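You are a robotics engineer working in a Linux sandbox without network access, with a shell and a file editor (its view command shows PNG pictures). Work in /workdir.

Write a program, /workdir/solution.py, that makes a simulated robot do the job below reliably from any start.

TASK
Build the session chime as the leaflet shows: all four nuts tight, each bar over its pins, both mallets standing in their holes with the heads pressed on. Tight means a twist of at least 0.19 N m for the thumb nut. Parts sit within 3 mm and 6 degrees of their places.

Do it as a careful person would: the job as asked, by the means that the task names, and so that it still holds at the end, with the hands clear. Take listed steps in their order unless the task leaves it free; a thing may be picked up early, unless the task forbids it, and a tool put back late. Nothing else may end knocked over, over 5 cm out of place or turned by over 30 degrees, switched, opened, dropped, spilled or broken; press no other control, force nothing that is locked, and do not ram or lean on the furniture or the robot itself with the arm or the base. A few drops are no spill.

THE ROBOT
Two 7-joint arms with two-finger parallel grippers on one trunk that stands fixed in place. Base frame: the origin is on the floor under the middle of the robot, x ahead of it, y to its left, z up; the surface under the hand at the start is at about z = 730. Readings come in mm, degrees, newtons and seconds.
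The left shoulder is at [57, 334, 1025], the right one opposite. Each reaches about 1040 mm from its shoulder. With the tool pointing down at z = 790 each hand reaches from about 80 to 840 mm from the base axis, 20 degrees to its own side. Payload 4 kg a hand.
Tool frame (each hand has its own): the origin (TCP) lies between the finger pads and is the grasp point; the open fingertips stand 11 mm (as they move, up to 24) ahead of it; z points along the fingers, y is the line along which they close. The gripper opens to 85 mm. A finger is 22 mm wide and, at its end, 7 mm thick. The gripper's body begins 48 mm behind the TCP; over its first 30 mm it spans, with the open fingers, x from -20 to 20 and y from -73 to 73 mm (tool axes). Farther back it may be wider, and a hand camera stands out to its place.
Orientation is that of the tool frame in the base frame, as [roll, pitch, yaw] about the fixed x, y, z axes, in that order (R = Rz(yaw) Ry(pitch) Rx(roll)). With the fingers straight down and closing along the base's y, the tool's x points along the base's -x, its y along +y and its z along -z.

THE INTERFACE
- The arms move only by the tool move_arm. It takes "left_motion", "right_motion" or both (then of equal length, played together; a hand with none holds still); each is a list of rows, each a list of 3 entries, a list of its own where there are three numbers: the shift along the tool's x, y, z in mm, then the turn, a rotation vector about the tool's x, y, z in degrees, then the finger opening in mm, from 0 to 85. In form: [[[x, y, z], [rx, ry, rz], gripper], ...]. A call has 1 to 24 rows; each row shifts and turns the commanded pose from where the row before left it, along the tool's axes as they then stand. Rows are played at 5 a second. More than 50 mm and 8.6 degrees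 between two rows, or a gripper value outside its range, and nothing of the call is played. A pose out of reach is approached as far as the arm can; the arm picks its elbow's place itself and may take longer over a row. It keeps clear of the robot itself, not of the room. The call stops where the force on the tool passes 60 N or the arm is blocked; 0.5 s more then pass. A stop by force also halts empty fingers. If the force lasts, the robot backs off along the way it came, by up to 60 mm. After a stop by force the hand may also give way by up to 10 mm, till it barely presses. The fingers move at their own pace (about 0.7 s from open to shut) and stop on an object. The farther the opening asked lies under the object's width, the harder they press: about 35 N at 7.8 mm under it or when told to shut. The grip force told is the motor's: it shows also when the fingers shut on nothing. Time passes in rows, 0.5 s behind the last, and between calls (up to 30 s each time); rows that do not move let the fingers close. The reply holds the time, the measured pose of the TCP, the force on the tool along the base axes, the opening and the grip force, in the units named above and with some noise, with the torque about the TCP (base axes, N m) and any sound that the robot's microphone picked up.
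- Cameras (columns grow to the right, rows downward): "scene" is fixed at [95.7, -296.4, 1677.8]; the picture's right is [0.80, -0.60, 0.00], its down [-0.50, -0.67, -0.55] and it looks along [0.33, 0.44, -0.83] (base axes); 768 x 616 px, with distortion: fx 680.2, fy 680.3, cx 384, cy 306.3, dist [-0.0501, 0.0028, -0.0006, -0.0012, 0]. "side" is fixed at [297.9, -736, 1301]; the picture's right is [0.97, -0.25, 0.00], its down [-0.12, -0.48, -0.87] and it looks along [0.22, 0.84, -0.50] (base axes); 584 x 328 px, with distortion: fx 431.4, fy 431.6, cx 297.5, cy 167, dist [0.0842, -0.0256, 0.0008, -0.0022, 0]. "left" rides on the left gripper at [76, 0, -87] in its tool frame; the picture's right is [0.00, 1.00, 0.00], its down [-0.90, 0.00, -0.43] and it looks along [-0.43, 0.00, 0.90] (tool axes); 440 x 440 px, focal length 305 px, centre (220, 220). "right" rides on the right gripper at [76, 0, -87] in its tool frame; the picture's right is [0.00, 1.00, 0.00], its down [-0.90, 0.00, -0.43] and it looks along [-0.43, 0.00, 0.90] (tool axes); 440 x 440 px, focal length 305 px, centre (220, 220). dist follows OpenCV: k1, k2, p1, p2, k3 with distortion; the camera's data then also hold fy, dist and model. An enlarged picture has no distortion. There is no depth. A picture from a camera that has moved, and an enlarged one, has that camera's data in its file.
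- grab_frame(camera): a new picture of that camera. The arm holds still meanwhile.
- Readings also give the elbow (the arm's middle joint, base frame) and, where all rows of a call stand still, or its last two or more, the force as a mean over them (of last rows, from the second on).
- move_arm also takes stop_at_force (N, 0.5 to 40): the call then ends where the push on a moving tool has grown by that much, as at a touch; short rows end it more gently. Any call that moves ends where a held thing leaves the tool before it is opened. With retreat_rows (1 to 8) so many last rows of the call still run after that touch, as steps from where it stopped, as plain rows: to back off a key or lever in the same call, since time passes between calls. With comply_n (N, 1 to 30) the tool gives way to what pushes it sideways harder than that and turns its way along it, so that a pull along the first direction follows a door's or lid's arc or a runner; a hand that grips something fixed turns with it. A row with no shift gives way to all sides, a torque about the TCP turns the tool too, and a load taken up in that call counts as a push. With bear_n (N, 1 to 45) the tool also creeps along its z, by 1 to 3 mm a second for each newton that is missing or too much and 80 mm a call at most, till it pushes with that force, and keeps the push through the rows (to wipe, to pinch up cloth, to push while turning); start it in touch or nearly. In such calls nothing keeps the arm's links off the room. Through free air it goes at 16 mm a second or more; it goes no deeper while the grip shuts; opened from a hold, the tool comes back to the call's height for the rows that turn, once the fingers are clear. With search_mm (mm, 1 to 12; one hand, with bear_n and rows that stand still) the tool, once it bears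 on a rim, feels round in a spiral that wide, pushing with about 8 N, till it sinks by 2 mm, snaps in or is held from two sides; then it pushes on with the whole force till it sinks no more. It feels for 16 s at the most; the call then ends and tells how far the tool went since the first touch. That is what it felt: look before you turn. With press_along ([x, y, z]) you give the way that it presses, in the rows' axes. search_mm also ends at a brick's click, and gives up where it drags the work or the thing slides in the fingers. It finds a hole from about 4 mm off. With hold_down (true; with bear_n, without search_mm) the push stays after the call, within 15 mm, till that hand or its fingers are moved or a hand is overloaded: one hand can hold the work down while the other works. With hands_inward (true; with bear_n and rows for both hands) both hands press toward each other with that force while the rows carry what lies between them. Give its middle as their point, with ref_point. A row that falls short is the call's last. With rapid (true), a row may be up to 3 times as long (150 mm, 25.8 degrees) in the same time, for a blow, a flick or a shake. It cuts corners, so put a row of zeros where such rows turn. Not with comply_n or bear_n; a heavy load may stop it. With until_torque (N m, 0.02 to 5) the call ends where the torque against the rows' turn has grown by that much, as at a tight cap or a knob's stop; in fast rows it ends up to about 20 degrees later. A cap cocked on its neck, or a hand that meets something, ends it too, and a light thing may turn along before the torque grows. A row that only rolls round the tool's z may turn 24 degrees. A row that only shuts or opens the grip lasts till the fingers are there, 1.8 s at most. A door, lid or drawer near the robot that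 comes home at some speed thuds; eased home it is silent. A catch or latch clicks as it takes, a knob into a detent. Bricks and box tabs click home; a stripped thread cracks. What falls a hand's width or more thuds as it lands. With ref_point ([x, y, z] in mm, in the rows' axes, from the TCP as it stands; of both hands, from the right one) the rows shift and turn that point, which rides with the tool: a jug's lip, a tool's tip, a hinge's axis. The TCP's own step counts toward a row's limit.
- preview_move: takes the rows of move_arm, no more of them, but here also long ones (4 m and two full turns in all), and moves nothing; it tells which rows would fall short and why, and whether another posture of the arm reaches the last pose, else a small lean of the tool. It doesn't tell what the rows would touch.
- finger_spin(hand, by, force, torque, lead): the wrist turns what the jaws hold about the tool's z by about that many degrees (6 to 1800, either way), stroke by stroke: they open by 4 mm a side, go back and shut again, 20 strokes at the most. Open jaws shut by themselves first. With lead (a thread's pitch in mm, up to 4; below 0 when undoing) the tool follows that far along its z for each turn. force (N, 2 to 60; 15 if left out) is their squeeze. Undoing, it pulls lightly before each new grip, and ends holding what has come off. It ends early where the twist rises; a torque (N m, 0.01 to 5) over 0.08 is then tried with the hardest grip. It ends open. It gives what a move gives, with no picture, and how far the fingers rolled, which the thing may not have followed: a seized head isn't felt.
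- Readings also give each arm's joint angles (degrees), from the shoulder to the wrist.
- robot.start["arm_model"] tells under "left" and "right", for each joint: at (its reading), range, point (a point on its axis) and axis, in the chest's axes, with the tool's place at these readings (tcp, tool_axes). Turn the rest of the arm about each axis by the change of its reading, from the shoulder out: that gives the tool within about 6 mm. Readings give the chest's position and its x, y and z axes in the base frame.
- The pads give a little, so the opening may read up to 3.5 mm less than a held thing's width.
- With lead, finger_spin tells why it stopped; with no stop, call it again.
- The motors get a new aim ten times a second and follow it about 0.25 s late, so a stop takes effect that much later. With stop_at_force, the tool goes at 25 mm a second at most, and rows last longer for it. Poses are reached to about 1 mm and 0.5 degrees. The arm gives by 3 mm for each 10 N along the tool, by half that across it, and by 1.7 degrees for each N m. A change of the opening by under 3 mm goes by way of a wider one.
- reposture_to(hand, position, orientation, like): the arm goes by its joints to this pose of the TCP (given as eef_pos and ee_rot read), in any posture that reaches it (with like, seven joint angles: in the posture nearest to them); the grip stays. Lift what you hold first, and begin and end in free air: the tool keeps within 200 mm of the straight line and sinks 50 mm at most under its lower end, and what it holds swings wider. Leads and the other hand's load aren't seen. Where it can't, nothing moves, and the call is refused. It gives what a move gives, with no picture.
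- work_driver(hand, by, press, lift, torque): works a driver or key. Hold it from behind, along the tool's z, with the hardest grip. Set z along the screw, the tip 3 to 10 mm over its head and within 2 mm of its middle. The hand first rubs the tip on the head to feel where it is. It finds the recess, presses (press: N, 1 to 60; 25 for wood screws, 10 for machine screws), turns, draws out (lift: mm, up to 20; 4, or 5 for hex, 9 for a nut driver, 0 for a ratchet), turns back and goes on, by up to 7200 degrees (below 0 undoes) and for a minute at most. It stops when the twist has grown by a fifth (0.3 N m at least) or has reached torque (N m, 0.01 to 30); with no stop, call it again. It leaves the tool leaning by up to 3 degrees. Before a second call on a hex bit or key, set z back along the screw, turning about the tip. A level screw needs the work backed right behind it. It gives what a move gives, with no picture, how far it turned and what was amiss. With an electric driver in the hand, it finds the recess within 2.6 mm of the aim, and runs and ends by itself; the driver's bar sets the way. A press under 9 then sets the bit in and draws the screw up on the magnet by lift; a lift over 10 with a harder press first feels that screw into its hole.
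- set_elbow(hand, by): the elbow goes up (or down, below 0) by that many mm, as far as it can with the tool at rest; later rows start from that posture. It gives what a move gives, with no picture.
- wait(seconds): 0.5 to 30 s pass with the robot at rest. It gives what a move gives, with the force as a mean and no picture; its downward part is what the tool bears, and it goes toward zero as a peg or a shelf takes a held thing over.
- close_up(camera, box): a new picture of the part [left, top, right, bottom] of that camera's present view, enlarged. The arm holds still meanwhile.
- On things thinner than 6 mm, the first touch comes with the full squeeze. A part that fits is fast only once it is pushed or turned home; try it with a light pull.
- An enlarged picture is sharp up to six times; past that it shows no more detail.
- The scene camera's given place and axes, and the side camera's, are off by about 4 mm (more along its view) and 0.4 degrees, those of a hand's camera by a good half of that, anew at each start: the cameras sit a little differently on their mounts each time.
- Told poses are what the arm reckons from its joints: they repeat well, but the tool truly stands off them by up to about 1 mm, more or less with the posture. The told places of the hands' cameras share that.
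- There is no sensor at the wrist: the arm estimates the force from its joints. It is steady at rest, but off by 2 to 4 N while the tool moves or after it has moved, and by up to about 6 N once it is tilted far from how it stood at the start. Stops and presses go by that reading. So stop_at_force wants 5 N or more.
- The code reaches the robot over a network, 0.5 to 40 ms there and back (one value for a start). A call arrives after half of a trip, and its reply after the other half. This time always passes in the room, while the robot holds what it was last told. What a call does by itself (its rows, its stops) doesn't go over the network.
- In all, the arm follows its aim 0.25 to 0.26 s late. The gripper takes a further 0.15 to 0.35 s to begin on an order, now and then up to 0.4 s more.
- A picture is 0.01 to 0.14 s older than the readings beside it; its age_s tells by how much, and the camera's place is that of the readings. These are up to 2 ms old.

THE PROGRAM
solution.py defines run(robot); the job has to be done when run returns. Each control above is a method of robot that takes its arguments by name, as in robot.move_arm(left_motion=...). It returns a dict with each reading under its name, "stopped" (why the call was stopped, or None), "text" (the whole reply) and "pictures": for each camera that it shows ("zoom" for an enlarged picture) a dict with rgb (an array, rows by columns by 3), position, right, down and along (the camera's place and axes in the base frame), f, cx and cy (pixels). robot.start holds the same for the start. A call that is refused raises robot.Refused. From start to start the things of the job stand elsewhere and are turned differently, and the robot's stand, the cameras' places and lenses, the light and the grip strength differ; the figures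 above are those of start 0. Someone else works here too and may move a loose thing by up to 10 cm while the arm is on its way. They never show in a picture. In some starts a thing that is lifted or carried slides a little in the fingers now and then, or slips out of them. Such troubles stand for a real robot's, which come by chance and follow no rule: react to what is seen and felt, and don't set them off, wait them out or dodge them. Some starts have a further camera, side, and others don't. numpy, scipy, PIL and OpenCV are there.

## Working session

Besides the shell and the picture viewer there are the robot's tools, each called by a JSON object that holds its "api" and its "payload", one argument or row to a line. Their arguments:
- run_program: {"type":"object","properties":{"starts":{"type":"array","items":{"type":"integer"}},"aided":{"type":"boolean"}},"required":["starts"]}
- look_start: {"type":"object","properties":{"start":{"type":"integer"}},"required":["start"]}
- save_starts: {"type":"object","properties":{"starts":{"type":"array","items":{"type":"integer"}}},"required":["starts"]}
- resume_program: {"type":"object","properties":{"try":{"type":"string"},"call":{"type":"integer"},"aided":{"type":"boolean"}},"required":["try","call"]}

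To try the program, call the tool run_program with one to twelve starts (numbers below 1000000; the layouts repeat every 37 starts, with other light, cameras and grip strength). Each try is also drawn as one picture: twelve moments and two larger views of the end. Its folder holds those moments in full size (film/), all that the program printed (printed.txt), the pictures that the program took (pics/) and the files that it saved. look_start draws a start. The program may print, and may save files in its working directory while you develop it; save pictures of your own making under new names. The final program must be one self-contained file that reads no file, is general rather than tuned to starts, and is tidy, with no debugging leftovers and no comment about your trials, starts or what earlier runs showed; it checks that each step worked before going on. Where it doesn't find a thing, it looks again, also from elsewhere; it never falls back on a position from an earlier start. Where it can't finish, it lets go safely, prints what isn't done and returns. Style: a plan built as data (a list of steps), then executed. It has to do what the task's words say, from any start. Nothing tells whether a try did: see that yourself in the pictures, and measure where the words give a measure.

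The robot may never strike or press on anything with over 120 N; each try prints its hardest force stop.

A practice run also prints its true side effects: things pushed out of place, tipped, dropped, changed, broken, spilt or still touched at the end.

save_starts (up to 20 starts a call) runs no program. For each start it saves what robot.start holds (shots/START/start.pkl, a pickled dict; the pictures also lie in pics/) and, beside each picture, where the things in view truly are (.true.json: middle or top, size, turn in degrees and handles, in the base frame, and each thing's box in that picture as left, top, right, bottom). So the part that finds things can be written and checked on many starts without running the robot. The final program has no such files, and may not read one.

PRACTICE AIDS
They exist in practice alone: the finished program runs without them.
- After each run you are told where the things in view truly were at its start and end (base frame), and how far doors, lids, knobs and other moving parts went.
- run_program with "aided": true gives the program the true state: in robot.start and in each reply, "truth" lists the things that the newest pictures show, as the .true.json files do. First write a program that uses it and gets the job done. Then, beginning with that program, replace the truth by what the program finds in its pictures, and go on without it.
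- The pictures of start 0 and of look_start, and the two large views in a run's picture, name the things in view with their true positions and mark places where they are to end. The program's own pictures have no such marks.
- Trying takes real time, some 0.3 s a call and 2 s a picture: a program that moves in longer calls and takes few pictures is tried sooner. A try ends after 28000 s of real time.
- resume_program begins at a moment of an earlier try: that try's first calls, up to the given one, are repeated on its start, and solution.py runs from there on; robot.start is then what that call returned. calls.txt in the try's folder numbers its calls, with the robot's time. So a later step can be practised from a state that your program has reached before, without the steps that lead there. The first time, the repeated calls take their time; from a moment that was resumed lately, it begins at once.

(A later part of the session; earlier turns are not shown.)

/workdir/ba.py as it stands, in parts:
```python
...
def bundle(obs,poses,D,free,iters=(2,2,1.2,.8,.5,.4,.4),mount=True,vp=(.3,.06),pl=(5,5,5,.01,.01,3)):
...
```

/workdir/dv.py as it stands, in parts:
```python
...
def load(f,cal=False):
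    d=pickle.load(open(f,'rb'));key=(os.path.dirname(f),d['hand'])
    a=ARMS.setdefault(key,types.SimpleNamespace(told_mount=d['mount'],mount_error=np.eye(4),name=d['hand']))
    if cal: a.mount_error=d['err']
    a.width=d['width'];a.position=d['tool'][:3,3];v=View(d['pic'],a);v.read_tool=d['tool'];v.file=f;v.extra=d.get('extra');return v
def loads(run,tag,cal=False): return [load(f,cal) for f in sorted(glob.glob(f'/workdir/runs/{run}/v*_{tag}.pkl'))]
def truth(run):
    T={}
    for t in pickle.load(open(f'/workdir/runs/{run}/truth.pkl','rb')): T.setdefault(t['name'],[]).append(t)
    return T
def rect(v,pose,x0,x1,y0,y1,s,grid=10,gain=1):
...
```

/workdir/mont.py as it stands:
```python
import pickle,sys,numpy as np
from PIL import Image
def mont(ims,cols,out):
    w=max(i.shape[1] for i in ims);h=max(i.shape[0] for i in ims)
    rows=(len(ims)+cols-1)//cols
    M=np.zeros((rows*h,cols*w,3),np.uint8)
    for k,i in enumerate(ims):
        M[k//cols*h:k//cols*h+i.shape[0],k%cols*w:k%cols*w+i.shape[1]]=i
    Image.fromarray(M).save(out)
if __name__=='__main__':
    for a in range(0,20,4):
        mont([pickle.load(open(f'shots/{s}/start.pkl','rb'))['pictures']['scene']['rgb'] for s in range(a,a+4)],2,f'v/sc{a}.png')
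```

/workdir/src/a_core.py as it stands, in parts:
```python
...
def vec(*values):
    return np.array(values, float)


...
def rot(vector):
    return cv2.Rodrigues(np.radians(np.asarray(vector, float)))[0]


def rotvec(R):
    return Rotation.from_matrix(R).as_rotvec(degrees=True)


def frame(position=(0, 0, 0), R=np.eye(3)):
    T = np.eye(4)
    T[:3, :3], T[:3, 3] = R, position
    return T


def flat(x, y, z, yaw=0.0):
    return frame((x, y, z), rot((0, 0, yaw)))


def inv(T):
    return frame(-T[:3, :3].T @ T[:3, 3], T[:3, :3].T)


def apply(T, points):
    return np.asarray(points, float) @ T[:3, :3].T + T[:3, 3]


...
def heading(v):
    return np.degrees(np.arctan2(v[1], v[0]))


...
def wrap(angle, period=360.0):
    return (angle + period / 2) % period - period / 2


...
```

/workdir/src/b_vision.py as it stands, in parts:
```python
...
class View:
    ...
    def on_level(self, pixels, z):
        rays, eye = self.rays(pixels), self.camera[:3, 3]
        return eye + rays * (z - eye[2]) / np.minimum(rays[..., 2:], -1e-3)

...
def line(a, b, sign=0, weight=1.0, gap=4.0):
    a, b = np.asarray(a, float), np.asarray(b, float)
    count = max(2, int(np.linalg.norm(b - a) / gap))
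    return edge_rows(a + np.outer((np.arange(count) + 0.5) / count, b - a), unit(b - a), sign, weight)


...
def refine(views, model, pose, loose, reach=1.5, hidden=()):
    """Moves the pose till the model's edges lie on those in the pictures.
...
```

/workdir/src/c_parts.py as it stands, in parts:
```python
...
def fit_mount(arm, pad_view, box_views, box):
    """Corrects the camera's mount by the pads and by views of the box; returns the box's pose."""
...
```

{"api": "run_program", "payload": {
  "starts": [1,3,4,5,7,8,11,14,17,18],
  "aided": true
}}

```text
start 1: the program ran to its end; ended at 54 s after 32 calls; force stops 0; side effects: none; picture: runs/009_start1/film.png
truly, at the start (base frame, mm): sound box middle [471.0, 42.0, 758.0], turned 95.0 degrees; pin rail middle [618.0, 106.0, 743.0], turned -74.0 degrees; pin rail middle [730.0, 101.0, 743.0], turned -88.0 degrees; red bar middle [586.0, 354.0, 747.0], turned -2.0 degrees; orange bar middle [712.0, 350.0, 747.0], turned -2.0 degrees; yellow bar middle [502.0, 357.0, 747.0], turned -2.0 degrees; green bar middle [754.0, 349.0, 747.0], turned -2.0 degrees; blue bar middle [628.0, 353.0, 747.0], turned -2.0 degrees; purple bar middle [544.0, 355.0, 747.0], turned -2.0 degrees; pink bar middle [345.0, 303.0, 733.0], turned 172.0 degrees; mallet stick middle [641.0, -168.0, 809.0], turned 85.0 degrees; mallet stick middle [691.0, -172.0, 809.0], turned 85.0 degrees; thumb nut middle [566.0, -239.0, 737.0], turned -169.0 degrees; thumb nut middle [781.0, -271.0, 737.0], turned -111.0 degrees; thumb nut middle [484.0, -344.0, 737.0], turned 159.0 degrees; thumb nut middle [402.0, -230.0, 737.0], turned 135.0 degrees
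truly, at the end (base frame, mm): sound box middle [471.0, 42.0, 758.0], turned 95.0 degrees; pin rail middle [618.0, 106.0, 743.0], turned -74.0 degrees; pin rail middle [730.0, 101.0, 743.0], turned -88.0 degrees; red bar middle [586.0, 354.0, 747.0], turned -2.0 degrees; orange bar middle [712.0, 350.0, 747.0], turned -2.0 degrees; yellow bar middle [502.0, 357.0, 747.0], turned -2.0 degrees; green bar middle [754.0, 349.0, 747.0], turned -2.0 degrees; blue bar middle [628.0, 353.0, 747.0], turned -2.0 degrees; purple bar middle [544.0, 355.0, 747.0], turned -2.0 degrees; pink bar middle [345.0, 303.0, 733.0], turned 172.0 degrees; mallet stick middle [641.0, -168.0, 809.0], turned 85.0 degrees; mallet stick middle [691.0, -172.0, 809.0], turned 85.0 degrees; thumb nut middle [566.0, -239.0, 737.0], turned -169.0 degrees; thumb nut middle [781.0, -271.0, 737.0], turned -111.0 degrees; thumb nut middle [484.0, -344.0, 737.0], turned 159.0 degrees; thumb nut middle [402.0, -230.0, 737.0], turned 135.0 degrees

start 3: the program crashed; ended at 8 s after 2 calls; force stops 0; side effects: none; picture: runs/009_start3/film.png
truly, at the start (base frame, mm): sound box middle [641.0, 132.0, 758.0], turned -90.0 degrees; pin rail middle [765.0, 165.0, 743.0], turned -89.0 degrees; pin rail middle [826.0, 109.0, 743.0], turned -96.0 degrees; red bar middle [656.0, 419.0, 747.0], turned 5.0 degrees; orange bar middle [781.0, 430.0, 747.0], turned 5.0 degrees; yellow bar middle [572.0, 411.0, 747.0], turned 5.0 degrees; green bar middle [823.0, 433.0, 747.0], turned 5.0 degrees; blue bar middle [698.0, 422.0, 747.0], turned 5.0 degrees; purple bar middle [614.0, 415.0, 747.0], turned 5.0 degrees; pink bar middle [1001.0, 412.0, 733.0], turned -22.0 degrees; mallet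 stick middle [644.0, -154.0, 809.0], turned 78.0 degrees; mallet stick middle [693.0, -164.0, 809.0], turned 78.0 degrees; thumb nut middle [513.0, 144.0, 737.0], turned -155.0 degrees; thumb nut middle [448.0, -95.0, 737.0], turned -149.0 degrees; thumb nut middle [839.0, -109.0, 737.0], turned -52.0 degrees; thumb nut middle [773.0, -188.0, 737.0], turned -89.0 degrees
truly, at the end (base frame, mm): sound box middle [641.0, 132.0, 758.0], turned -90.0 degrees; pin rail middle [765.0, 165.0, 743.0], turned -89.0 degrees; pin rail middle [826.0, 109.0, 743.0], turned -96.0 degrees; red bar middle [656.0, 419.0, 747.0], turned 5.0 degrees; orange bar middle [781.0, 430.0, 747.0], turned 5.0 degrees; yellow bar middle [572.0, 411.0, 747.0], turned 5.0 degrees; green bar middle [823.0, 433.0, 747.0], turned 5.0 degrees; blue bar middle [698.0, 422.0, 747.0], turned 5.0 degrees; purple bar middle [614.0, 415.0, 747.0], turned 5.0 degrees; pink bar middle [1001.0, 412.0, 733.0], turned -22.0 degrees; mallet stick middle [644.0, -154.0, 809.0], turned 78.0 degrees; mallet stick middle [693.0, -164.0, 809.0], turned 78.0 degrees; thumb nut middle [513.0, 144.0, 737.0], turned -155.0 degrees; thumb nut middle [448.0, -95.0, 737.0], turned -149.0 degrees; thumb nut middle [839.0, -109.0, 737.0], turned -52.0 degrees; thumb nut middle [773.0, -188.0, 737.0], turned -89.0 degrees
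Traceback (most recent call last):
  File "solution.py", line 647, in run
    a.go(frame((x,y,z),tool_rotation(0,lean(0,tl))),rest=2);dump(a.look(),'survey')
    ~~~~^^^^^^^^^^^^^^^^^^^^^^^^^^^^^^^^^^^^^^^^^^^^^^^^^^^
  File "solution.py", line 224, in go
    raise Trouble(f"the {self.name} arm did not get there ({self.stopped or 'out of reach'})")
<run_path>.Trouble: the left arm did not get there (out of reach)

start 4: the program ran to its end; ended at 56 s after 33 calls; force stops 0; side effects: none; picture: runs/009_start4/film.png
truly, at the start (base frame, mm): sound box middle [470.0, 9.0, 758.0], turned 172.0 degrees; pin rail middle [714.0, -53.0, 743.0], turned -85.0 degrees; pin rail middle [770.0, -29.0, 743.0], turned -89.0 degrees; red bar middle [696.0, 252.0, 747.0], turned 6.0 degrees; orange bar middle [821.0, 265.0, 747.0], turned 6.0 degrees; yellow bar middle [612.0, 243.0, 747.0], turned 6.0 degrees; green bar middle [863.0, 269.0, 747.0], turned 6.0 degrees; blue bar middle [737.0, 256.0, 747.0], turned 6.0 degrees; purple bar middle [654.0, 247.0, 747.0], turned 6.0 degrees; pink bar middle [486.0, 168.0, 733.0], turned -148.0 degrees; mallet stick middle [645.0, -316.0, 809.0], turned 86.0 degrees; mallet stick middle [695.0, -319.0, 809.0], turned 86.0 degrees; thumb nut middle [548.0, -151.0, 737.0], turned 153.0 degrees; thumb nut middle [430.0, -204.0, 737.0], turned 144.0 degrees; thumb nut middle [486.0, -269.0, 737.0], turned -38.0 degrees; thumb nut middle [590.0, -199.0, 737.0], turned -4.0 degrees
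truly, at the end (base frame, mm): sound box middle [470.0, 9.0, 758.0], turned 172.0 degrees; pin rail middle [714.0, -53.0, 743.0], turned -85.0 degrees; pin rail middle [770.0, -29.0, 743.0], turned -89.0 degrees; red bar middle [696.0, 252.0, 747.0], turned 6.0 degrees; orange bar middle [821.0, 265.0, 747.0], turned 6.0 degrees; yellow bar middle [612.0, 243.0, 747.0], turned 6.0 degrees; green bar middle [863.0, 269.0, 747.0], turned 6.0 degrees; blue bar middle [737.0, 256.0, 747.0], turned 6.0 degrees; purple bar middle [654.0, 247.0, 747.0], turned 6.0 degrees; pink bar middle [486.0, 168.0, 733.0], turned -148.0 degrees; mallet stick middle [645.0, -316.0, 809.0], turned 86.0 degrees; mallet stick middle [695.0, -319.0, 809.0], turned 86.0 degrees; thumb nut middle [548.0, -151.0, 737.0], turned 153.0 degrees; thumb nut middle [430.0, -204.0, 737.0], turned 144.0 degrees; thumb nut middle [486.0, -269.0, 737.0], turned -38.0 degrees; thumb nut middle [590.0, -199.0, 737.0], turned -4.0 degrees

start 5: the program ran to its end; ended at 54 s after 32 calls; force stops 0; side effects: none; picture: runs/009_start5/film.png
truly, at the start (base frame, mm): sound box middle [563.0, -33.0, 758.0], turned -89.0 degrees; pin rail middle [659.0, -67.0, 743.0], turned -92.0 degrees; pin rail middle [715.0, 10.0, 743.0], turned -86.0 degrees; red bar middle [568.0, 255.0, 747.0], turned 2.0 degrees; orange bar middle [694.0, 259.0, 747.0], turned 2.0 degrees; yellow bar middle [484.0, 253.0, 747.0], turned 2.0 degrees; green bar middle [736.0, 260.0, 747.0], turned 2.0 degrees; blue bar middle [610.0, 256.0, 747.0], turned 2.0 degrees; purple bar middle [526.0, 254.0, 747.0], turned 2.0 degrees; pink bar middle [827.0, 329.0, 733.0], turned -143.0 degrees; mallet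 stick middle [589.0, -323.0, 809.0], turned 93.0 degrees; mallet stick middle [639.0, -320.0, 809.0], turned 93.0 degrees; thumb nut middle [467.0, 14.0, 737.0], turned 158.0 degrees; thumb nut middle [351.0, -327.0, 737.0], turned 130.0 degrees; thumb nut middle [440.0, -388.0, 737.0], turned -177.0 degrees; thumb nut middle [376.0, 10.0, 737.0], turned -62.0 degrees
truly, at the end (base frame, mm): sound box middle [563.0, -33.0, 758.0], turned -89.0 degrees; pin rail middle [659.0, -67.0, 743.0], turned -92.0 degrees; pin rail middle [715.0, 10.0, 743.0], turned -86.0 degrees; red bar middle [568.0, 255.0, 747.0], turned 2.0 degrees; orange bar middle [694.0, 259.0, 747.0], turned 2.0 degrees; yellow bar middle [484.0, 253.0, 747.0], turned 2.0 degrees; green bar middle [736.0, 260.0, 747.0], turned 2.0 degrees; blue bar middle [610.0, 256.0, 747.0], turned 2.0 degrees; purple bar middle [526.0, 254.0, 747.0], turned 2.0 degrees; pink bar middle [827.0, 329.0, 733.0], turned -143.0 degrees; mallet stick middle [589.0, -323.0, 809.0], turned 93.0 degrees; mallet stick middle [639.0, -320.0, 809.0], turned 93.0 degrees; thumb nut middle [467.0, 14.0, 737.0], turned 158.0 degrees; thumb nut middle [351.0, -327.0, 737.0], turned 130.0 degrees; thumb nut middle [440.0, -388.0, 737.0], turned -177.0 degrees; thumb nut middle [376.0, 10.0, 737.0], turned -62.0 degrees

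start 7: the program ran to its end; ended at 54 s after 32 calls; force stops 0; side effects: none; picture: runs/009_start7/film.png
truly, at the start (base frame, mm): sound box middle [537.0, -34.0, 758.0], turned -90.0 degrees; pin rail middle [673.0, 34.0, 743.0], turned -88.0 degrees; pin rail middle [721.0, -62.0, 743.0], turned -90.0 degrees; red bar middle [529.0, 303.0, 747.0], turned -3.0 degrees; orange bar middle [655.0, 298.0, 747.0], turned -3.0 degrees; yellow bar middle [445.0, 307.0, 747.0], turned -3.0 degrees; green bar middle [697.0, 296.0, 747.0], turned -3.0 degrees; blue bar middle [571.0, 302.0, 747.0], turned -3.0 degrees; purple bar middle [487.0, 305.0, 747.0], turned -3.0 degrees; pink bar middle [869.0, 180.0, 733.0], turned 84.0 degrees; mallet stick middle [630.0, -288.0, 809.0], turned 96.0 degrees; mallet stick middle [679.0, -283.0, 809.0], turned 96.0 degrees; thumb nut middle [623.0, -393.0, 737.0], turned -76.0 degrees; thumb nut middle [542.0, -278.0, 737.0], turned -69.0 degrees; thumb nut middle [315.0, -171.0, 737.0], turned -76.0 degrees; thumb nut middle [381.0, -58.0, 737.0], turned 34.0 degrees
truly, at the end (base frame, mm): sound box middle [537.0, -34.0, 758.0], turned -90.0 degrees; pin rail middle [673.0, 34.0, 743.0], turned -88.0 degrees; pin rail middle [721.0, -62.0, 743.0], turned -90.0 degrees; red bar middle [529.0, 303.0, 747.0], turned -3.0 degrees; orange bar middle [655.0, 298.0, 747.0], turned -3.0 degrees; yellow bar middle [445.0, 307.0, 747.0], turned -3.0 degrees; green bar middle [697.0, 296.0, 747.0], turned -3.0 degrees; blue bar middle [571.0, 302.0, 747.0], turned -3.0 degrees; purple bar middle [487.0, 305.0, 747.0], turned -3.0 degrees; mallet stick middle [630.0, -288.0, 809.0], turned 96.0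 degrees; mallet stick middle [679.0, -283.0, 809.0], turned 96.0 degrees; thumb nut middle [623.0, -393.0, 737.0], turned -76.0 degrees; thumb nut middle [542.0, -278.0, 737.0], turned -69.0 degrees; thumb nut middle [315.0, -171.0, 737.0], turned -76.0 degrees; thumb nut middle [381.0, -58.0, 737.0], turned 34.0 degrees; mallet head middle [522.0, -376.0, 741.0], turned 5.0 degrees

start 8: the program ran to its end; ended at 54 s after 33 calls; force stops 0; side effects: none; picture: runs/009_start8/film.png
truly, at the start (base frame, mm): sound box middle [395.0, 69.0, 758.0], turned 49.0 degrees; pin rail middle [634.0, 136.0, 743.0], turned 75.0 degrees; pin rail middle [734.0, 47.0, 743.0], turned -88.0 degrees; red bar middle [545.0, 388.0, 747.0], turned 19.0 degrees; orange bar middle [664.0, 429.0, 747.0], turned 19.0 degrees; yellow bar middle [465.0, 361.0, 747.0], turned 19.0 degrees; green bar middle [704.0, 442.0, 747.0], turned 19.0 degrees; blue bar middle [585.0, 402.0, 747.0], turned 19.0 degrees; purple bar middle [505.0, 375.0, 747.0], turned 19.0 degrees; pink bar middle [841.0, 376.0, 733.0], turned 152.0 degrees; mallet stick middle [573.0, -172.0, 809.0], turned 91.0 degrees; mallet stick middle [623.0, -172.0, 809.0], turned 91.0 degrees; thumb nut middle [467.0, -273.0, 737.0], turned 35.0 degrees; thumb nut middle [748.0, -264.0, 737.0], turned -147.0 degrees; thumb nut middle [669.0, -300.0, 737.0], turned 152.0 degrees; thumb nut middle [515.0, -190.0, 737.0], turned -140.0 degrees
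truly, at the end (base frame, mm): sound box middle [395.0, 69.0, 758.0], turned 49.0 degrees; pin rail middle [634.0, 136.0, 743.0], turned 75.0 degrees; pin rail middle [734.0, 47.0, 743.0], turned -88.0 degrees; red bar middle [545.0, 388.0, 747.0], turned 19.0 degrees; orange bar middle [664.0, 429.0, 747.0], turned 19.0 degrees; yellow bar middle [465.0, 361.0, 747.0], turned 19.0 degrees; green bar middle [704.0, 442.0, 747.0], turned 19.0 degrees; blue bar middle [585.0, 402.0, 747.0], turned 19.0 degrees; purple bar middle [505.0, 375.0, 747.0], turned 19.0 degrees; pink bar middle [841.0, 376.0, 733.0], turned 152.0 degrees; mallet stick middle [573.0, -172.0, 809.0], turned 91.0 degrees; mallet stick middle [623.0, -172.0, 809.0], turned 91.0 degrees; thumb nut middle [467.0, -273.0, 737.0], turned 35.0 degrees; thumb nut middle [748.0, -264.0, 737.0], turned -147.0 degrees; thumb nut middle [669.0, -300.0, 737.0], turned 152.0 degrees; thumb nut middle [515.0, -190.0, 737.0], turned -140.0 degrees

start 11: the program ran to its end; ended at 56 s after 33 calls; force stops 0; side effects: none; picture: runs/009_start11/film.png
truly, at the start (base frame, mm): sound box middle [425.0, -14.0, 758.0], turned -171.0 degrees; pin rail middle [657.0, 41.0, 743.0], turned -86.0 degrees; pin rail middle [718.0, 37.0, 743.0], turned -88.0 degrees; red bar middle [649.0, 347.0, 747.0], turned -13.0 degrees; orange bar middle [772.0, 319.0, 747.0], turned -13.0 degrees; yellow bar middle [567.0, 365.0, 747.0], turned -13.0 degrees; green bar middle [813.0, 310.0, 747.0], turned -13.0 degrees; blue bar middle [690.0, 338.0, 747.0], turned -13.0 degrees; purple bar middle [608.0, 356.0, 747.0], turned -13.0 degrees; pink bar middle [479.0, 131.0, 733.0], turned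 -110.0 degrees; mallet stick middle [593.0, -226.0, 809.0], turned 81.0 degrees; mallet stick middle [643.0, -234.0, 809.0], turned 81.0 degrees; thumb nut middle [601.0, -377.0, 737.0], turned -92.0 degrees; thumb nut middle [435.0, -152.0, 737.0], turned -119.0 degrees; thumb nut middle [469.0, -320.0, 737.0], turned -25.0 degrees; thumb nut middle [625.0, -324.0, 737.0], turned -21.0 degrees
truly, at the end (base frame, mm): sound box middle [425.0, -14.0, 758.0], turned -171.0 degrees; pin rail middle [657.0, 41.0, 743.0], turned -86.0 degrees; pin rail middle [718.0, 37.0, 743.0], turned -88.0 degrees; red bar middle [649.0, 347.0, 747.0], turned -13.0 degrees; orange bar middle [772.0, 319.0, 747.0], turned -13.0 degrees; yellow bar middle [567.0, 365.0, 747.0], turned -13.0 degrees; green bar middle [813.0, 310.0, 747.0], turned -13.0 degrees; blue bar middle [690.0, 338.0, 747.0], turned -13.0 degrees; purple bar middle [608.0, 356.0, 747.0], turned -13.0 degrees; pink bar middle [479.0, 131.0, 733.0], turned -110.0 degrees; mallet stick middle [593.0, -226.0, 809.0], turned 81.0 degrees; mallet stick middle [643.0, -234.0, 809.0], turned 81.0 degrees; thumb nut middle [601.0, -377.0, 737.0], turned -92.0 degrees; thumb nut middle [435.0, -152.0, 737.0], turned -119.0 degrees; thumb nut middle [469.0, -320.0, 737.0], turned -25.0 degrees; thumb nut middle [625.0, -324.0, 737.0], turned -21.0 degrees

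start 14: the program crashed; ended at 31 s after 17 calls; force stops 0; side effects: none; picture: runs/009_start14/film.png
truly, at the start (base frame, mm): sound box middle [550.0, -42.0, 758.0], turned -103.0 degrees; pin rail middle [689.0, -77.0, 743.0], turned -92.0 degrees; pin rail middle [762.0, -53.0, 743.0], turned -97.0 degrees; red bar middle [645.0, 262.0, 747.0], turned 12.0 degrees; orange bar middle [769.0, 288.0, 747.0], turned 12.0 degrees; yellow bar middle [563.0, 244.0, 747.0], turned 12.0 degrees; green bar middle [810.0, 297.0, 747.0], turned 12.0 degrees; blue bar middle [687.0, 271.0, 747.0], turned 12.0 degrees; purple bar middle [604.0, 253.0, 747.0], turned 12.0 degrees; pink bar middle [358.0, 142.0, 733.0], turned -68.0 degrees; mallet stick middle [650.0, -284.0, 809.0], turned 93.0 degrees; mallet stick middle [700.0, -281.0, 809.0], turned 93.0 degrees; thumb nut middle [761.0, -348.0, 737.0], turned -96.0 degrees; thumb nut middle [595.0, -401.0, 737.0], turned -150.0 degrees; thumb nut middle [459.0, -381.0, 737.0], turned -132.0 degrees; thumb nut middle [869.0, -323.0, 737.0], turned 92.0 degrees
truly, at the end (base frame, mm): sound box middle [550.0, -42.0, 758.0], turned -103.0 degrees; pin rail middle [689.0, -77.0, 743.0], turned -92.0 degrees; pin rail middle [762.0, -53.0, 743.0], turned -97.0 degrees; red bar middle [645.0, 262.0, 747.0], turned 12.0 degrees; orange bar middle [769.0, 288.0, 747.0], turned 12.0 degrees; yellow bar middle [563.0, 244.0, 747.0], turned 12.0 degrees; green bar middle [810.0, 297.0, 747.0], turned 12.0 degrees; blue bar middle [687.0, 271.0, 747.0], turned 12.0 degrees; purple bar middle [604.0, 253.0, 747.0], turned 12.0 degrees; pink bar middle [358.0, 142.0, 733.0], turned -68.0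 degrees; mallet stick middle [650.0, -284.0, 809.0], turned 93.0 degrees; mallet stick middle [700.0, -281.0, 809.0], turned 93.0 degrees; thumb nut middle [761.0, -348.0, 737.0], turned -96.0 degrees; thumb nut middle [595.0, -401.0, 737.0], turned -150.0 degrees; thumb nut middle [459.0, -381.0, 737.0], turned -132.0 degrees; thumb nut middle [869.0, -323.0, 737.0], turned 92.0 degrees
Traceback (most recent call last):
  File "solution.py", line 655, in run
    a.go(shifted(a.aim,(0,0,100)),park(a),opening=85)
    ~~~~^^^^^^^^^^^^^^^^^^^^^^^^^^^^^^^^^^^^^^^^^^^^^
  File "solution.py", line 224, in go
    raise Trouble(f"the {self.name} arm did not get there ({self.stopped or 'out of reach'})")
<run_path>.Trouble: the left arm did not get there (out of reach)

start 17: the program crashed; ended at 51 s after 32 calls; force stops 0; side effects: none; picture: runs/009_start17/film.png
truly, at the start (base frame, mm): sound box middle [506.0, 29.0, 758.0], turned 95.0 degrees; pin rail middle [662.0, 29.0, 743.0], turned 72.0 degrees; pin rail middle [762.0, 5.0, 743.0], turned -94.0 degrees; red bar middle [557.0, 359.0, 747.0], turned -4.0 degrees; orange bar middle [682.0, 350.0, 747.0], turned -4.0 degrees; yellow bar middle [473.0, 365.0, 747.0], turned -4.0 degrees; green bar middle [724.0, 347.0, 747.0], turned -4.0 degrees; blue bar middle [598.0, 356.0, 747.0], turned -4.0 degrees; purple bar middle [515.0, 362.0, 747.0], turned -4.0 degrees; pink bar middle [946.0, 246.0, 733.0], turned 141.0 degrees; mallet stick middle [685.0, -219.0, 809.0], turned 95.0 degrees; mallet stick middle [735.0, -215.0, 809.0], turned 95.0 degrees; thumb nut middle [680.0, -297.0, 737.0], turned 79.0 degrees; thumb nut middle [565.0, -234.0, 737.0], turned -75.0 degrees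; thumb nut middle [732.0, -308.0, 737.0], turned -16.0 degrees; thumb nut middle [733.0, -360.0, 737.0], turned -173.0 degrees
truly, at the end (base frame, mm): sound box middle [506.0, 29.0, 758.0], turned 95.0 degrees; pin rail middle [662.0, 29.0, 743.0], turned 72.0 degrees; pin rail middle [762.0, 5.0, 743.0], turned -94.0 degrees; red bar middle [557.0, 359.0, 747.0], turned -4.0 degrees; orange bar middle [682.0, 350.0, 747.0], turned -4.0 degrees; yellow bar middle [473.0, 365.0, 747.0], turned -4.0 degrees; green bar middle [724.0, 347.0, 747.0], turned -4.0 degrees; blue bar middle [598.0, 356.0, 747.0], turned -4.0 degrees; purple bar middle [515.0, 362.0, 747.0], turned -4.0 degrees; pink bar middle [946.0, 246.0, 733.0], turned 141.0 degrees; mallet stick middle [685.0, -219.0, 809.0], turned 95.0 degrees; mallet stick middle [735.0, -215.0, 809.0], turned 95.0 degrees; thumb nut middle [680.0, -297.0, 737.0], turned 79.0 degrees; thumb nut middle [565.0, -234.0, 737.0], turned -75.0 degrees; thumb nut middle [732.0, -308.0, 737.0], turned -16.0 degrees; thumb nut middle [733.0, -360.0, 737.0], turned -173.0 degrees
Traceback (most recent call last):
  File "solution.py", line 655, in run
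    a.go(shifted(a.aim,(0,0,100)),park(a),opening=85)
    ~~~~^^^^^^^^^^^^^^^^^^^^^^^^^^^^^^^^^^^^^^^^^^^^^
  File "solution.py", line 224, in go
    raise Trouble(f"the {self.name} arm did not get there ({self.stopped or 'out of reach'})")
<run_path>.Trouble: the right arm did not get there (out of reach)

start 18: the program ran to its end; ended at 56 s after 32 calls; force stops 0; side effects: none; picture: runs/009_start18/film.png
truly, at the start (base frame, mm): sound box middle [420.0, -75.0, 758.0], turned -103.0 degrees; pin rail middle [589.0, 32.0, 743.0], turned -86.0 degrees; pin rail middle [705.0, -103.0, 743.0], turned -92.0 degrees; red bar middle [643.0, 277.0, 747.0], turned -1.0 degrees; orange bar middle [769.0, 274.0, 747.0], turned -1.0 degrees; yellow bar middle [559.0, 278.0, 747.0], turned -1.0 degrees; green bar middle [811.0, 273.0, 747.0], turned -1.0 degrees; blue bar middle [685.0, 276.0, 747.0], turned -1.0 degrees; purple bar middle [601.0, 277.0, 747.0], turned -1.0 degrees; pink bar middle [727.0, 275.0, 747.0], turned -1.0 degrees; mallet stick middle [586.0, -263.0, 809.0], turned 112.0 degrees; mallet stick middle [632.0, -244.0, 809.0], turned 112.0 degrees; thumb nut middle [629.0, -358.0, 737.0], turned -86.0 degrees; thumb nut middle [463.0, -410.0, 737.0], turned -124.0 degrees; thumb nut middle [698.0, -317.0, 737.0], turned -61.0 degrees; thumb nut middle [582.0, -176.0, 737.0], turned 94.0 degrees
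truly, at the end (base frame, mm): sound box middle [420.0, -75.0, 758.0], turned -103.0 degrees; pin rail middle [589.0, 32.0, 743.0], turned -86.0 degrees; pin rail middle [705.0, -103.0, 743.0], turned -92.0 degrees; red bar middle [643.0, 277.0, 747.0], turned -1.0 degrees; orange bar middle [769.0, 274.0, 747.0], turned -1.0 degrees; yellow bar middle [559.0, 278.0, 747.0], turned -1.0 degrees; green bar middle [811.0, 273.0, 747.0], turned -1.0 degrees; blue bar middle [685.0, 276.0, 747.0], turned -1.0 degrees; purple bar middle [601.0, 277.0, 747.0], turned -1.0 degrees; pink bar middle [727.0, 275.0, 747.0], turned -1.0 degrees; mallet stick middle [586.0, -263.0, 809.0], turned 112.0 degrees; mallet stick middle [632.0, -244.0, 809.0], turned 112.0 degrees; thumb nut middle [629.0, -358.0, 737.0], turned -86.0 degrees; thumb nut middle [463.0, -410.0, 737.0], turned -124.0 degrees; thumb nut middle [698.0, -317.0, 737.0], turned -61.0 degrees; thumb nut middle [582.0, -176.0, 737.0], turned 94.0 degrees
```

```bash
cd /workdir
tail -2 runs/009_start3/log.txt; tail -3 runs/009_start14/log.txt; tail -3 runs/009_start17/log.txt
cat > t7.py <<'E'
from dv import *
import time
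np.set_printoptions(precision=2,suppress=True,linewidth=170)
for s in (1,4,5,7,8,11,14,17,18):
  run=f'009_start{s}';b=truth(run)['sound box'][0];B=flat(*b['centre'][:2],766,b['yaw'])
  for f in loads(run,'fing'):
    a=f.arm;V=[v for v in loads(run,'box')+loads(run,'survey') if v.arm is a]
    t=time.time();P=fit_mount(a,f,V,B)
    e=a.mount_error
    print(s,a.name[0],e[:3,3],rotvec(e[:3,:3]),P[:3,3]-B[:3,3],'%.2f'%wrap(heading(P[:,0])-b['yaw']),[ (refine([v],box_edges,P,(2,2,0,0,0,.5))[0]-P)[:2,3] for v in V[:2]],'%.1fs'%(time.time()-t))
E
python3 t7.py
```

```text
  #1 r [299.0, -440.5, 1090.1] yaw -0.3 tilt 0.1 F [0.7, -0.1, -0.8] w 85.1 el [1, -347, 1441] j7 19  
  #2 l [493.4, 420.7, 1049.9] yaw -112.1 tilt 4.7 F [0.1, -0.9, -0.9] w 85.1 el [393, 152, 1211] j7 -175  
  #13 l [518.5, -182.9, 958.4] yaw 19.2 tilt 0.1 F [0.2, -1.1, -2.4] w 40.0 el [334, 63, 1200] j7 -71  
  #14 l [518.5, -182.9, 958.2] yaw 19.2 tilt 0.0 F [-0.1, -1.1, -2.1] w 40.0 el [334, 63, 1200] j7 -71  
  #17 l [517.9, -181.7, 980.9] yaw 19.3 tilt 0.2 F [0.0, -0.5, -3.2] w 85.1 el [327, 44, 1180] j7 -68  
  #28 r [493.2, 173.1, 958.4] yaw 161.4 tilt 0.2 F [1.2, 1.9, 0.7] w 40.0 el [350, -105, 1232] j7 100  
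  #29 r [493.2, 173.2, 958.3] yaw 161.4 tilt 0.1 F [1.3, 1.9, 0.6] w 40.0 el [350, -105, 1231] j7 100  
  #32 r [492.2, 172.5, 1034.7] yaw 161.4 tilt 0.3 F [1.3, 0.2, 0.3] w 85.2 el [314, -53, 1214] j7 110  
1 l [-2.67 -0.84 -1.32] [-0.    0.04 -0.3 ] [-0.31 -0.37  0.15] 0.16 [array([0.1 , 0.03]), array([ 0.12, -0.42])] 0.5s
1 r [-2.05  0.94  0.76] [-0.28  0.1   0.09] [-0.28  0.47 -0.32] 0.27 [array([ 0.43, -0.44]), array([-0.05,  0.3 ])] 0.4s
4 l [ 1.19 -0.18  4.61] [-0.04  0.01  0.18] [-0.06  0.39 -0.01] 0.07 [array([0.16, 0.21]), array([-0.13,  0.02])] 0.4s
4 r [1.33 0.65 2.63] [-0.24  0.12  0.01] [-0.43  0.94  1.1 ] 0.16 [array([ 0.09, -0.21]), array([ 0.33, -0.12])] 0.4s
5 l [ 0.89 -1.41  0.58] [-0.08  0.1   0.04] [-0.18  0.43 -0.57] -0.42 [array([-0.04, -0.35]), array([ 0.44, -0.09])] 0.4s
5 r [ 0.51 -0.37 -2.1 ] [ 0.   -0.    0.07] [-0.42  0.03 -0.12] -0.34 [array([ 0.08, -0.16]), array([-0.08, -0.04])] 0.4s
7 l [-0.1  -0.18 -0.02] [ 0.01  0.13 -0.09] [-0.17  0.09 -0.34] -0.31 [array([-0. , -0.4]), array([ 0.32, -0.07])] 0.4s
7 r [0.22 1.31 3.76] [-0.21 -0.11 -0.06] [ 0.42 -0.33 -0.39] -0.25 [array([0.2 , 0.15]), array([ 0.11, -0.17])] 0.4s
8 l [ 1.03 -1.08  3.18] [-0.16  0.04  0.05] [0.25 0.15 0.04] -0.47 [array([ 0.14, -0.08]), array([-0.01, -0.19])] 0.6s
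8 r [ 0.02 -0.23  3.33] [ 0.05 -0.11 -0.02] [0.88 0.62 0.89] -0.36 [array([0.12, 0.32]), array([-0.93,  0.93])] 0.4s
11 l [0.74 0.3  0.65] [-0.02 -0.1   0.31] [-0.58 -0.12 -0.98] 0.05 [array([0.42, 0.13]), array([0.09, 0.26])] 0.4s
11 r [ 1.12 -1.33  3.47] [ 0.11 -0.07 -0.05] [ 0.4   0.62 -0.88] 0.24 [array([-0.18,  0.08]), array([0.18, 0.25])] 0.4s
14 l [ 1.49 -2.91 -1.16] [-0.02 -0.05 -0.09] [-0.21  0.21  0.47] 0.18 [array([-0.21, -0.17]), array([0.16, 0.02])] 0.4s
17 l [ 0.6   1.42 -0.12] [ 0.18 -0.03 -0.01] [-0.2   0.6  -0.45] -0.20 [array([0.29, 0.13]), array([ 0.47, -0.11])] 0.5s
17 r [-0.72 -0.19  4.08] [ 0.01 -0.17 -0.01] [-0.04  0.45  0.07] -0.05 [array([ 0.31, -0.24]), array([0.12, 0.2 ])] 0.4s
18 l [ 1.7  -1.54  1.92] [ 0.12  0.15 -0.03] [ 0.68 -0.89 -0.17] -0.17 [array([-0.34, -0.2 ]), array([0.02, 0.05])] 0.4s
18 r [ 0.43 -3.08  1.86] [-0.01 -0.06 -0.03] [-0.05 -0.03 -1.14] -0.09 [array([ 0.03, -0.13]), array([-0.06, -0.11])] 0.4s
```

```bash
cd /workdir
cat > t8.py <<'E'
from dv import *
ims=[]
for s in (1,5,7,8,11,17):
  V=loads(f'009_start{s}','survey')
  ims+=[V[i].rgb for i in (2,3,7,8)] if s in(5,7,17) else []
mont(ims,4,'v/a.png')
E
python3 t8.py
```

```text
(no output)
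```

View /workdir/v/a.png

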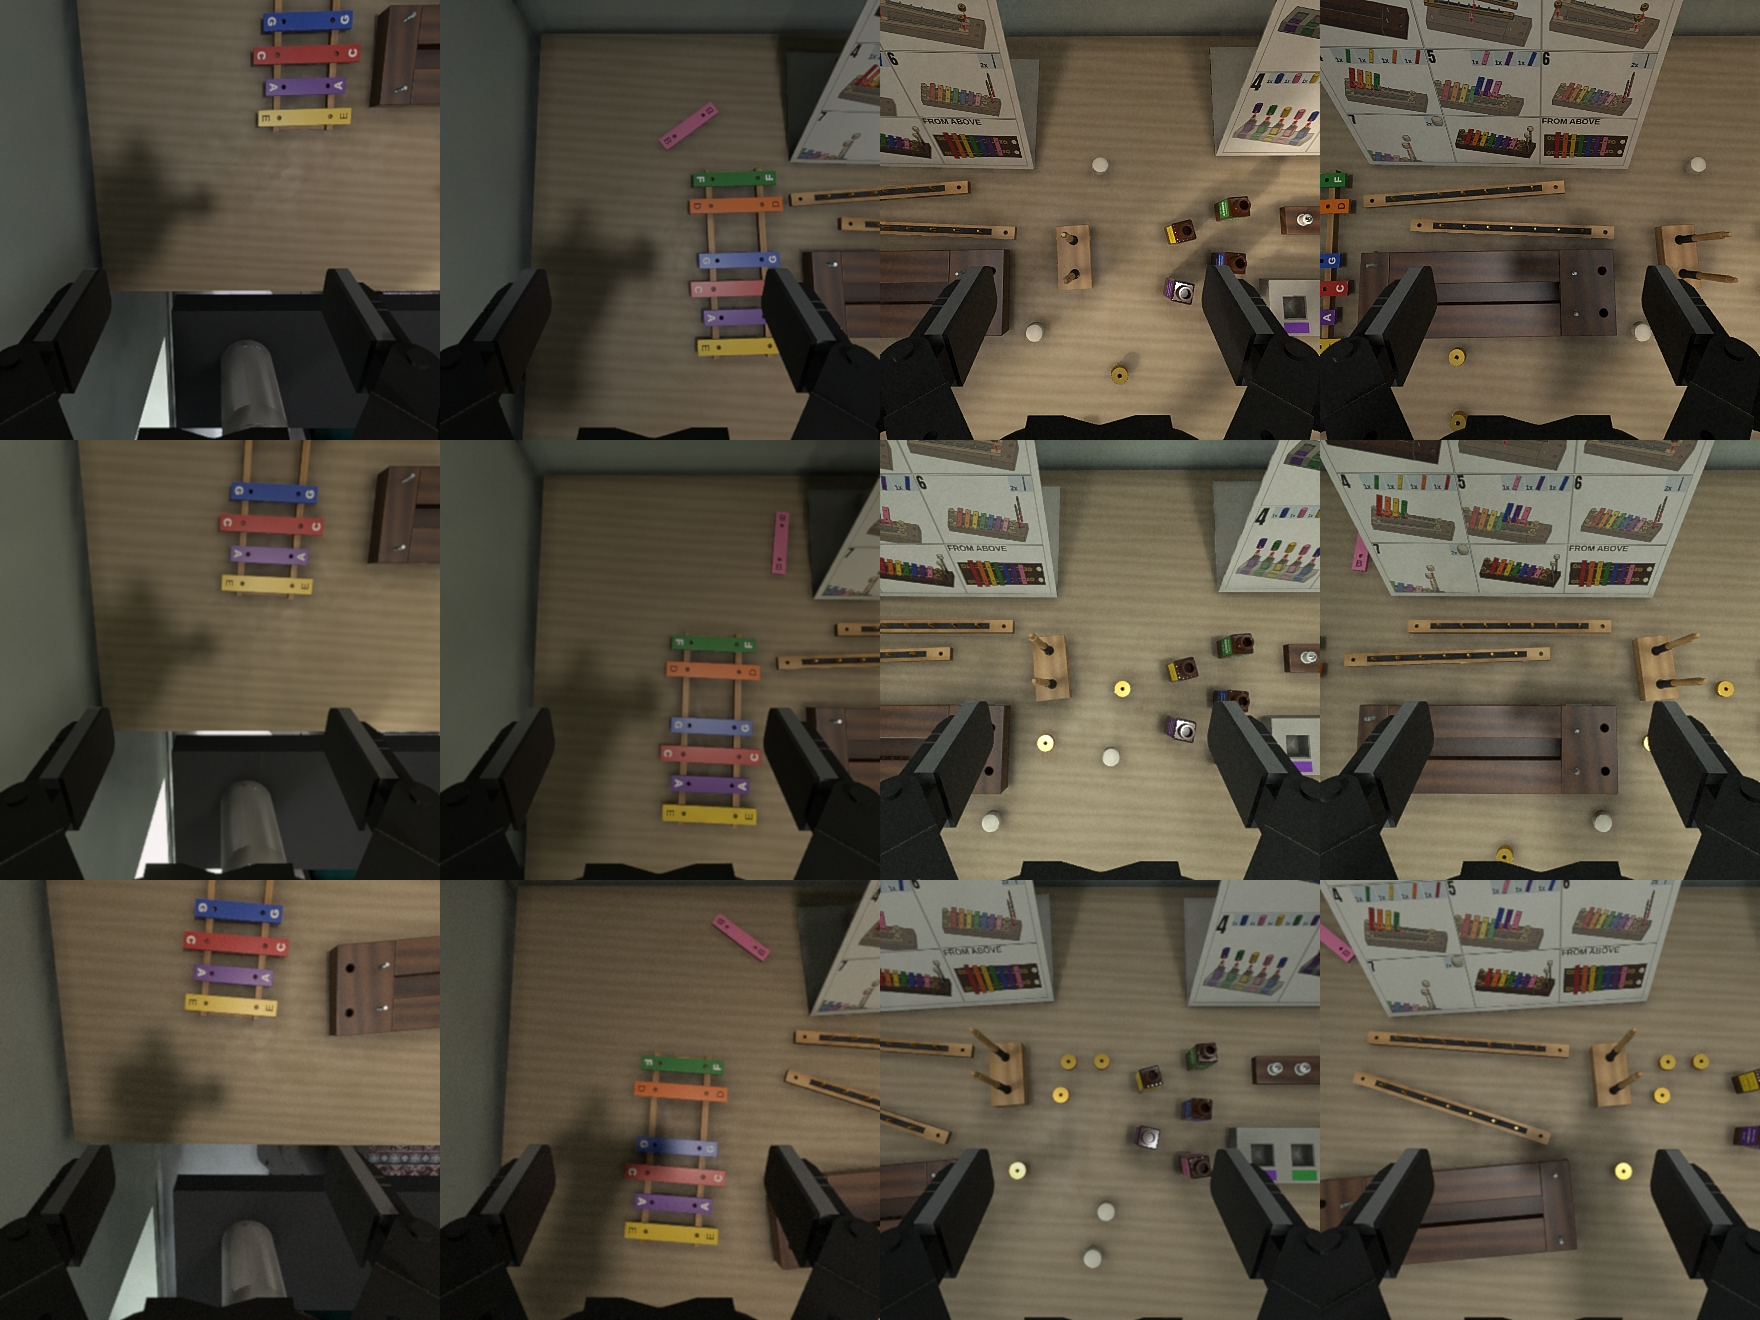

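```bash
cd /workdir; cat > t9.py <<'E'
from ba import *
def calib(run):
    b=truth(run)['sound box'][0];B=flat(*b['centre'][:2],766,b['yaw'])
    for f in loads(run,'fing'):
        fit_mount(f.arm,f,[v for v in loads(run,'box')+loads(run,'survey') if v.arm is f.arm],B)
if __name__=='__main__':
  run='009_start7';calib(run);V=loads(run,'survey')
  a=V[8].on_level(vec(73,156),731);b=V[8].on_level(vec(303,156),731);print(a,b,V[7].on_level(vec(177,157),731),V[7].on_level(vec(340,152),731))
  def leaf(D):
    def m(eye):
        u=vec(np.sin(D['t']/100),0,np.cos(D['t']/100));P=lambda y,h:vec(0,y,0)+u*h
        return np.vstack([line(P(-D['w'],0),P(D['w'],0))]+[line(P(s*D['w'],0),P(s*D['w'],260)) for s in(-1,1)])
    return m
  for t in range(40,80,4):
    D=dict(t=t,w=np.linalg.norm(a-b)/2);p=refine(V[2:],leaf(D),frame((a+b)/2),(3,3,1,0,0,1),3);print(t,round(p[1],2),end='; ')
    if t==40 or p[1]>best[0]: best=(p[1],D,p[0])
  P={'l':best[2]};bundle([(v,leaf,'l') for v in V[2:]],P,best[1],['t','w'],mount=False)
  D=best[1];tl=np.degrees(D['t']/100);print(tl)
  L=P['l']@frame((0,0,0),rot((0,tl,0))@np.array([[0,0,-1],[-1,0,0],[0,1,0.]]))
  import pickle as pk
  S=pk.load(open('shots/7/start.pkl','rb'))['pictures']['scene']
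  class Sv:
    rgb=S['rgb']
    def project(s,P):
        d=P-S['position'];a=d@S['along'];x=d@S['right']/a;y=d@S['down']/a;r=x*x+y*y;m=1+S['dist'][0]*r+S['dist'][1]*r*r
        return np.stack([S['cx']+S['f']*x*m,S['cy']+S['f']*y*m],-1)
  ims=[rect(V[8],L,-240,240,-20,380,1.1,20),rect(Sv(),L,-240,240,-20,380,1.1,20)]
  # hand outline in a scene picture
  for s,h in((0,'left'),(2,'right')):
    d=pk.load(open(f'shots/{s}/start.pkl','rb'));S=d['pictures']['scene'];Sv.rgb=S['rgb']
    T=frame(d[h+'_eef_pos'],Rotation.from_euler('xyz',d[h+'_ee_rot'],degrees=True).as_matrix())
    if s==2: ims.append(rect(Sv(),T@frame((0,0,0),np.array([[1,0,0],[0,0,1],[0,-1,0.]])),-140,160,-40,360,1.1,20,1.5))
  d=pk.load(open('shots/7/start.pkl','rb'));S=d['pictures']['side'];Sv.rgb=S['rgb'];h='right'
  T=frame(d[h+'_eef_pos'],Rotation.from_euler('xyz',d[h+'_ee_rot'],degrees=True).as_matrix())
  print(apply(inv(T),S['position']))
  ims.append(rect(Sv(),T@frame((0,0,0),np.array([[1,0,0],[0,0,1],[0,-1,0.]])),-140,160,-40,360,1.1,20,1.5))
  mont(ims,4,'v/a.png')
E
python3 t9.py
```

```text
[772.92 127.25 731.  ] [ 772.04 -245.77  731.  ] [ 770.16 -290.67  731.  ] [ 777.85 -554.69  731.  ]
40 0.66; 44 0.66; 48 0.74; 52 0.8; 56 0.72; 60 0.67; 64 0.66; 68 0.66; 72 0.66; 76 0.65; t=52.36(0.30) w=185.40(0.24)
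left [ 0. -0. -0.  0.  0. -0.] [0. 0. 0. 0. 0. 0.]
right [-0.  0.  0. -0. -0. -0.] [0. 0. 0. 0. 0. 0.]
l [771.22 -55.35 733.39] -0.56
view rms [0.04 0.06 0.02 0.02 0.01 0.01] res mm, share [0.24 0.83]
30.001201323244857
[ 259.9 -611.5 -117.9]
```

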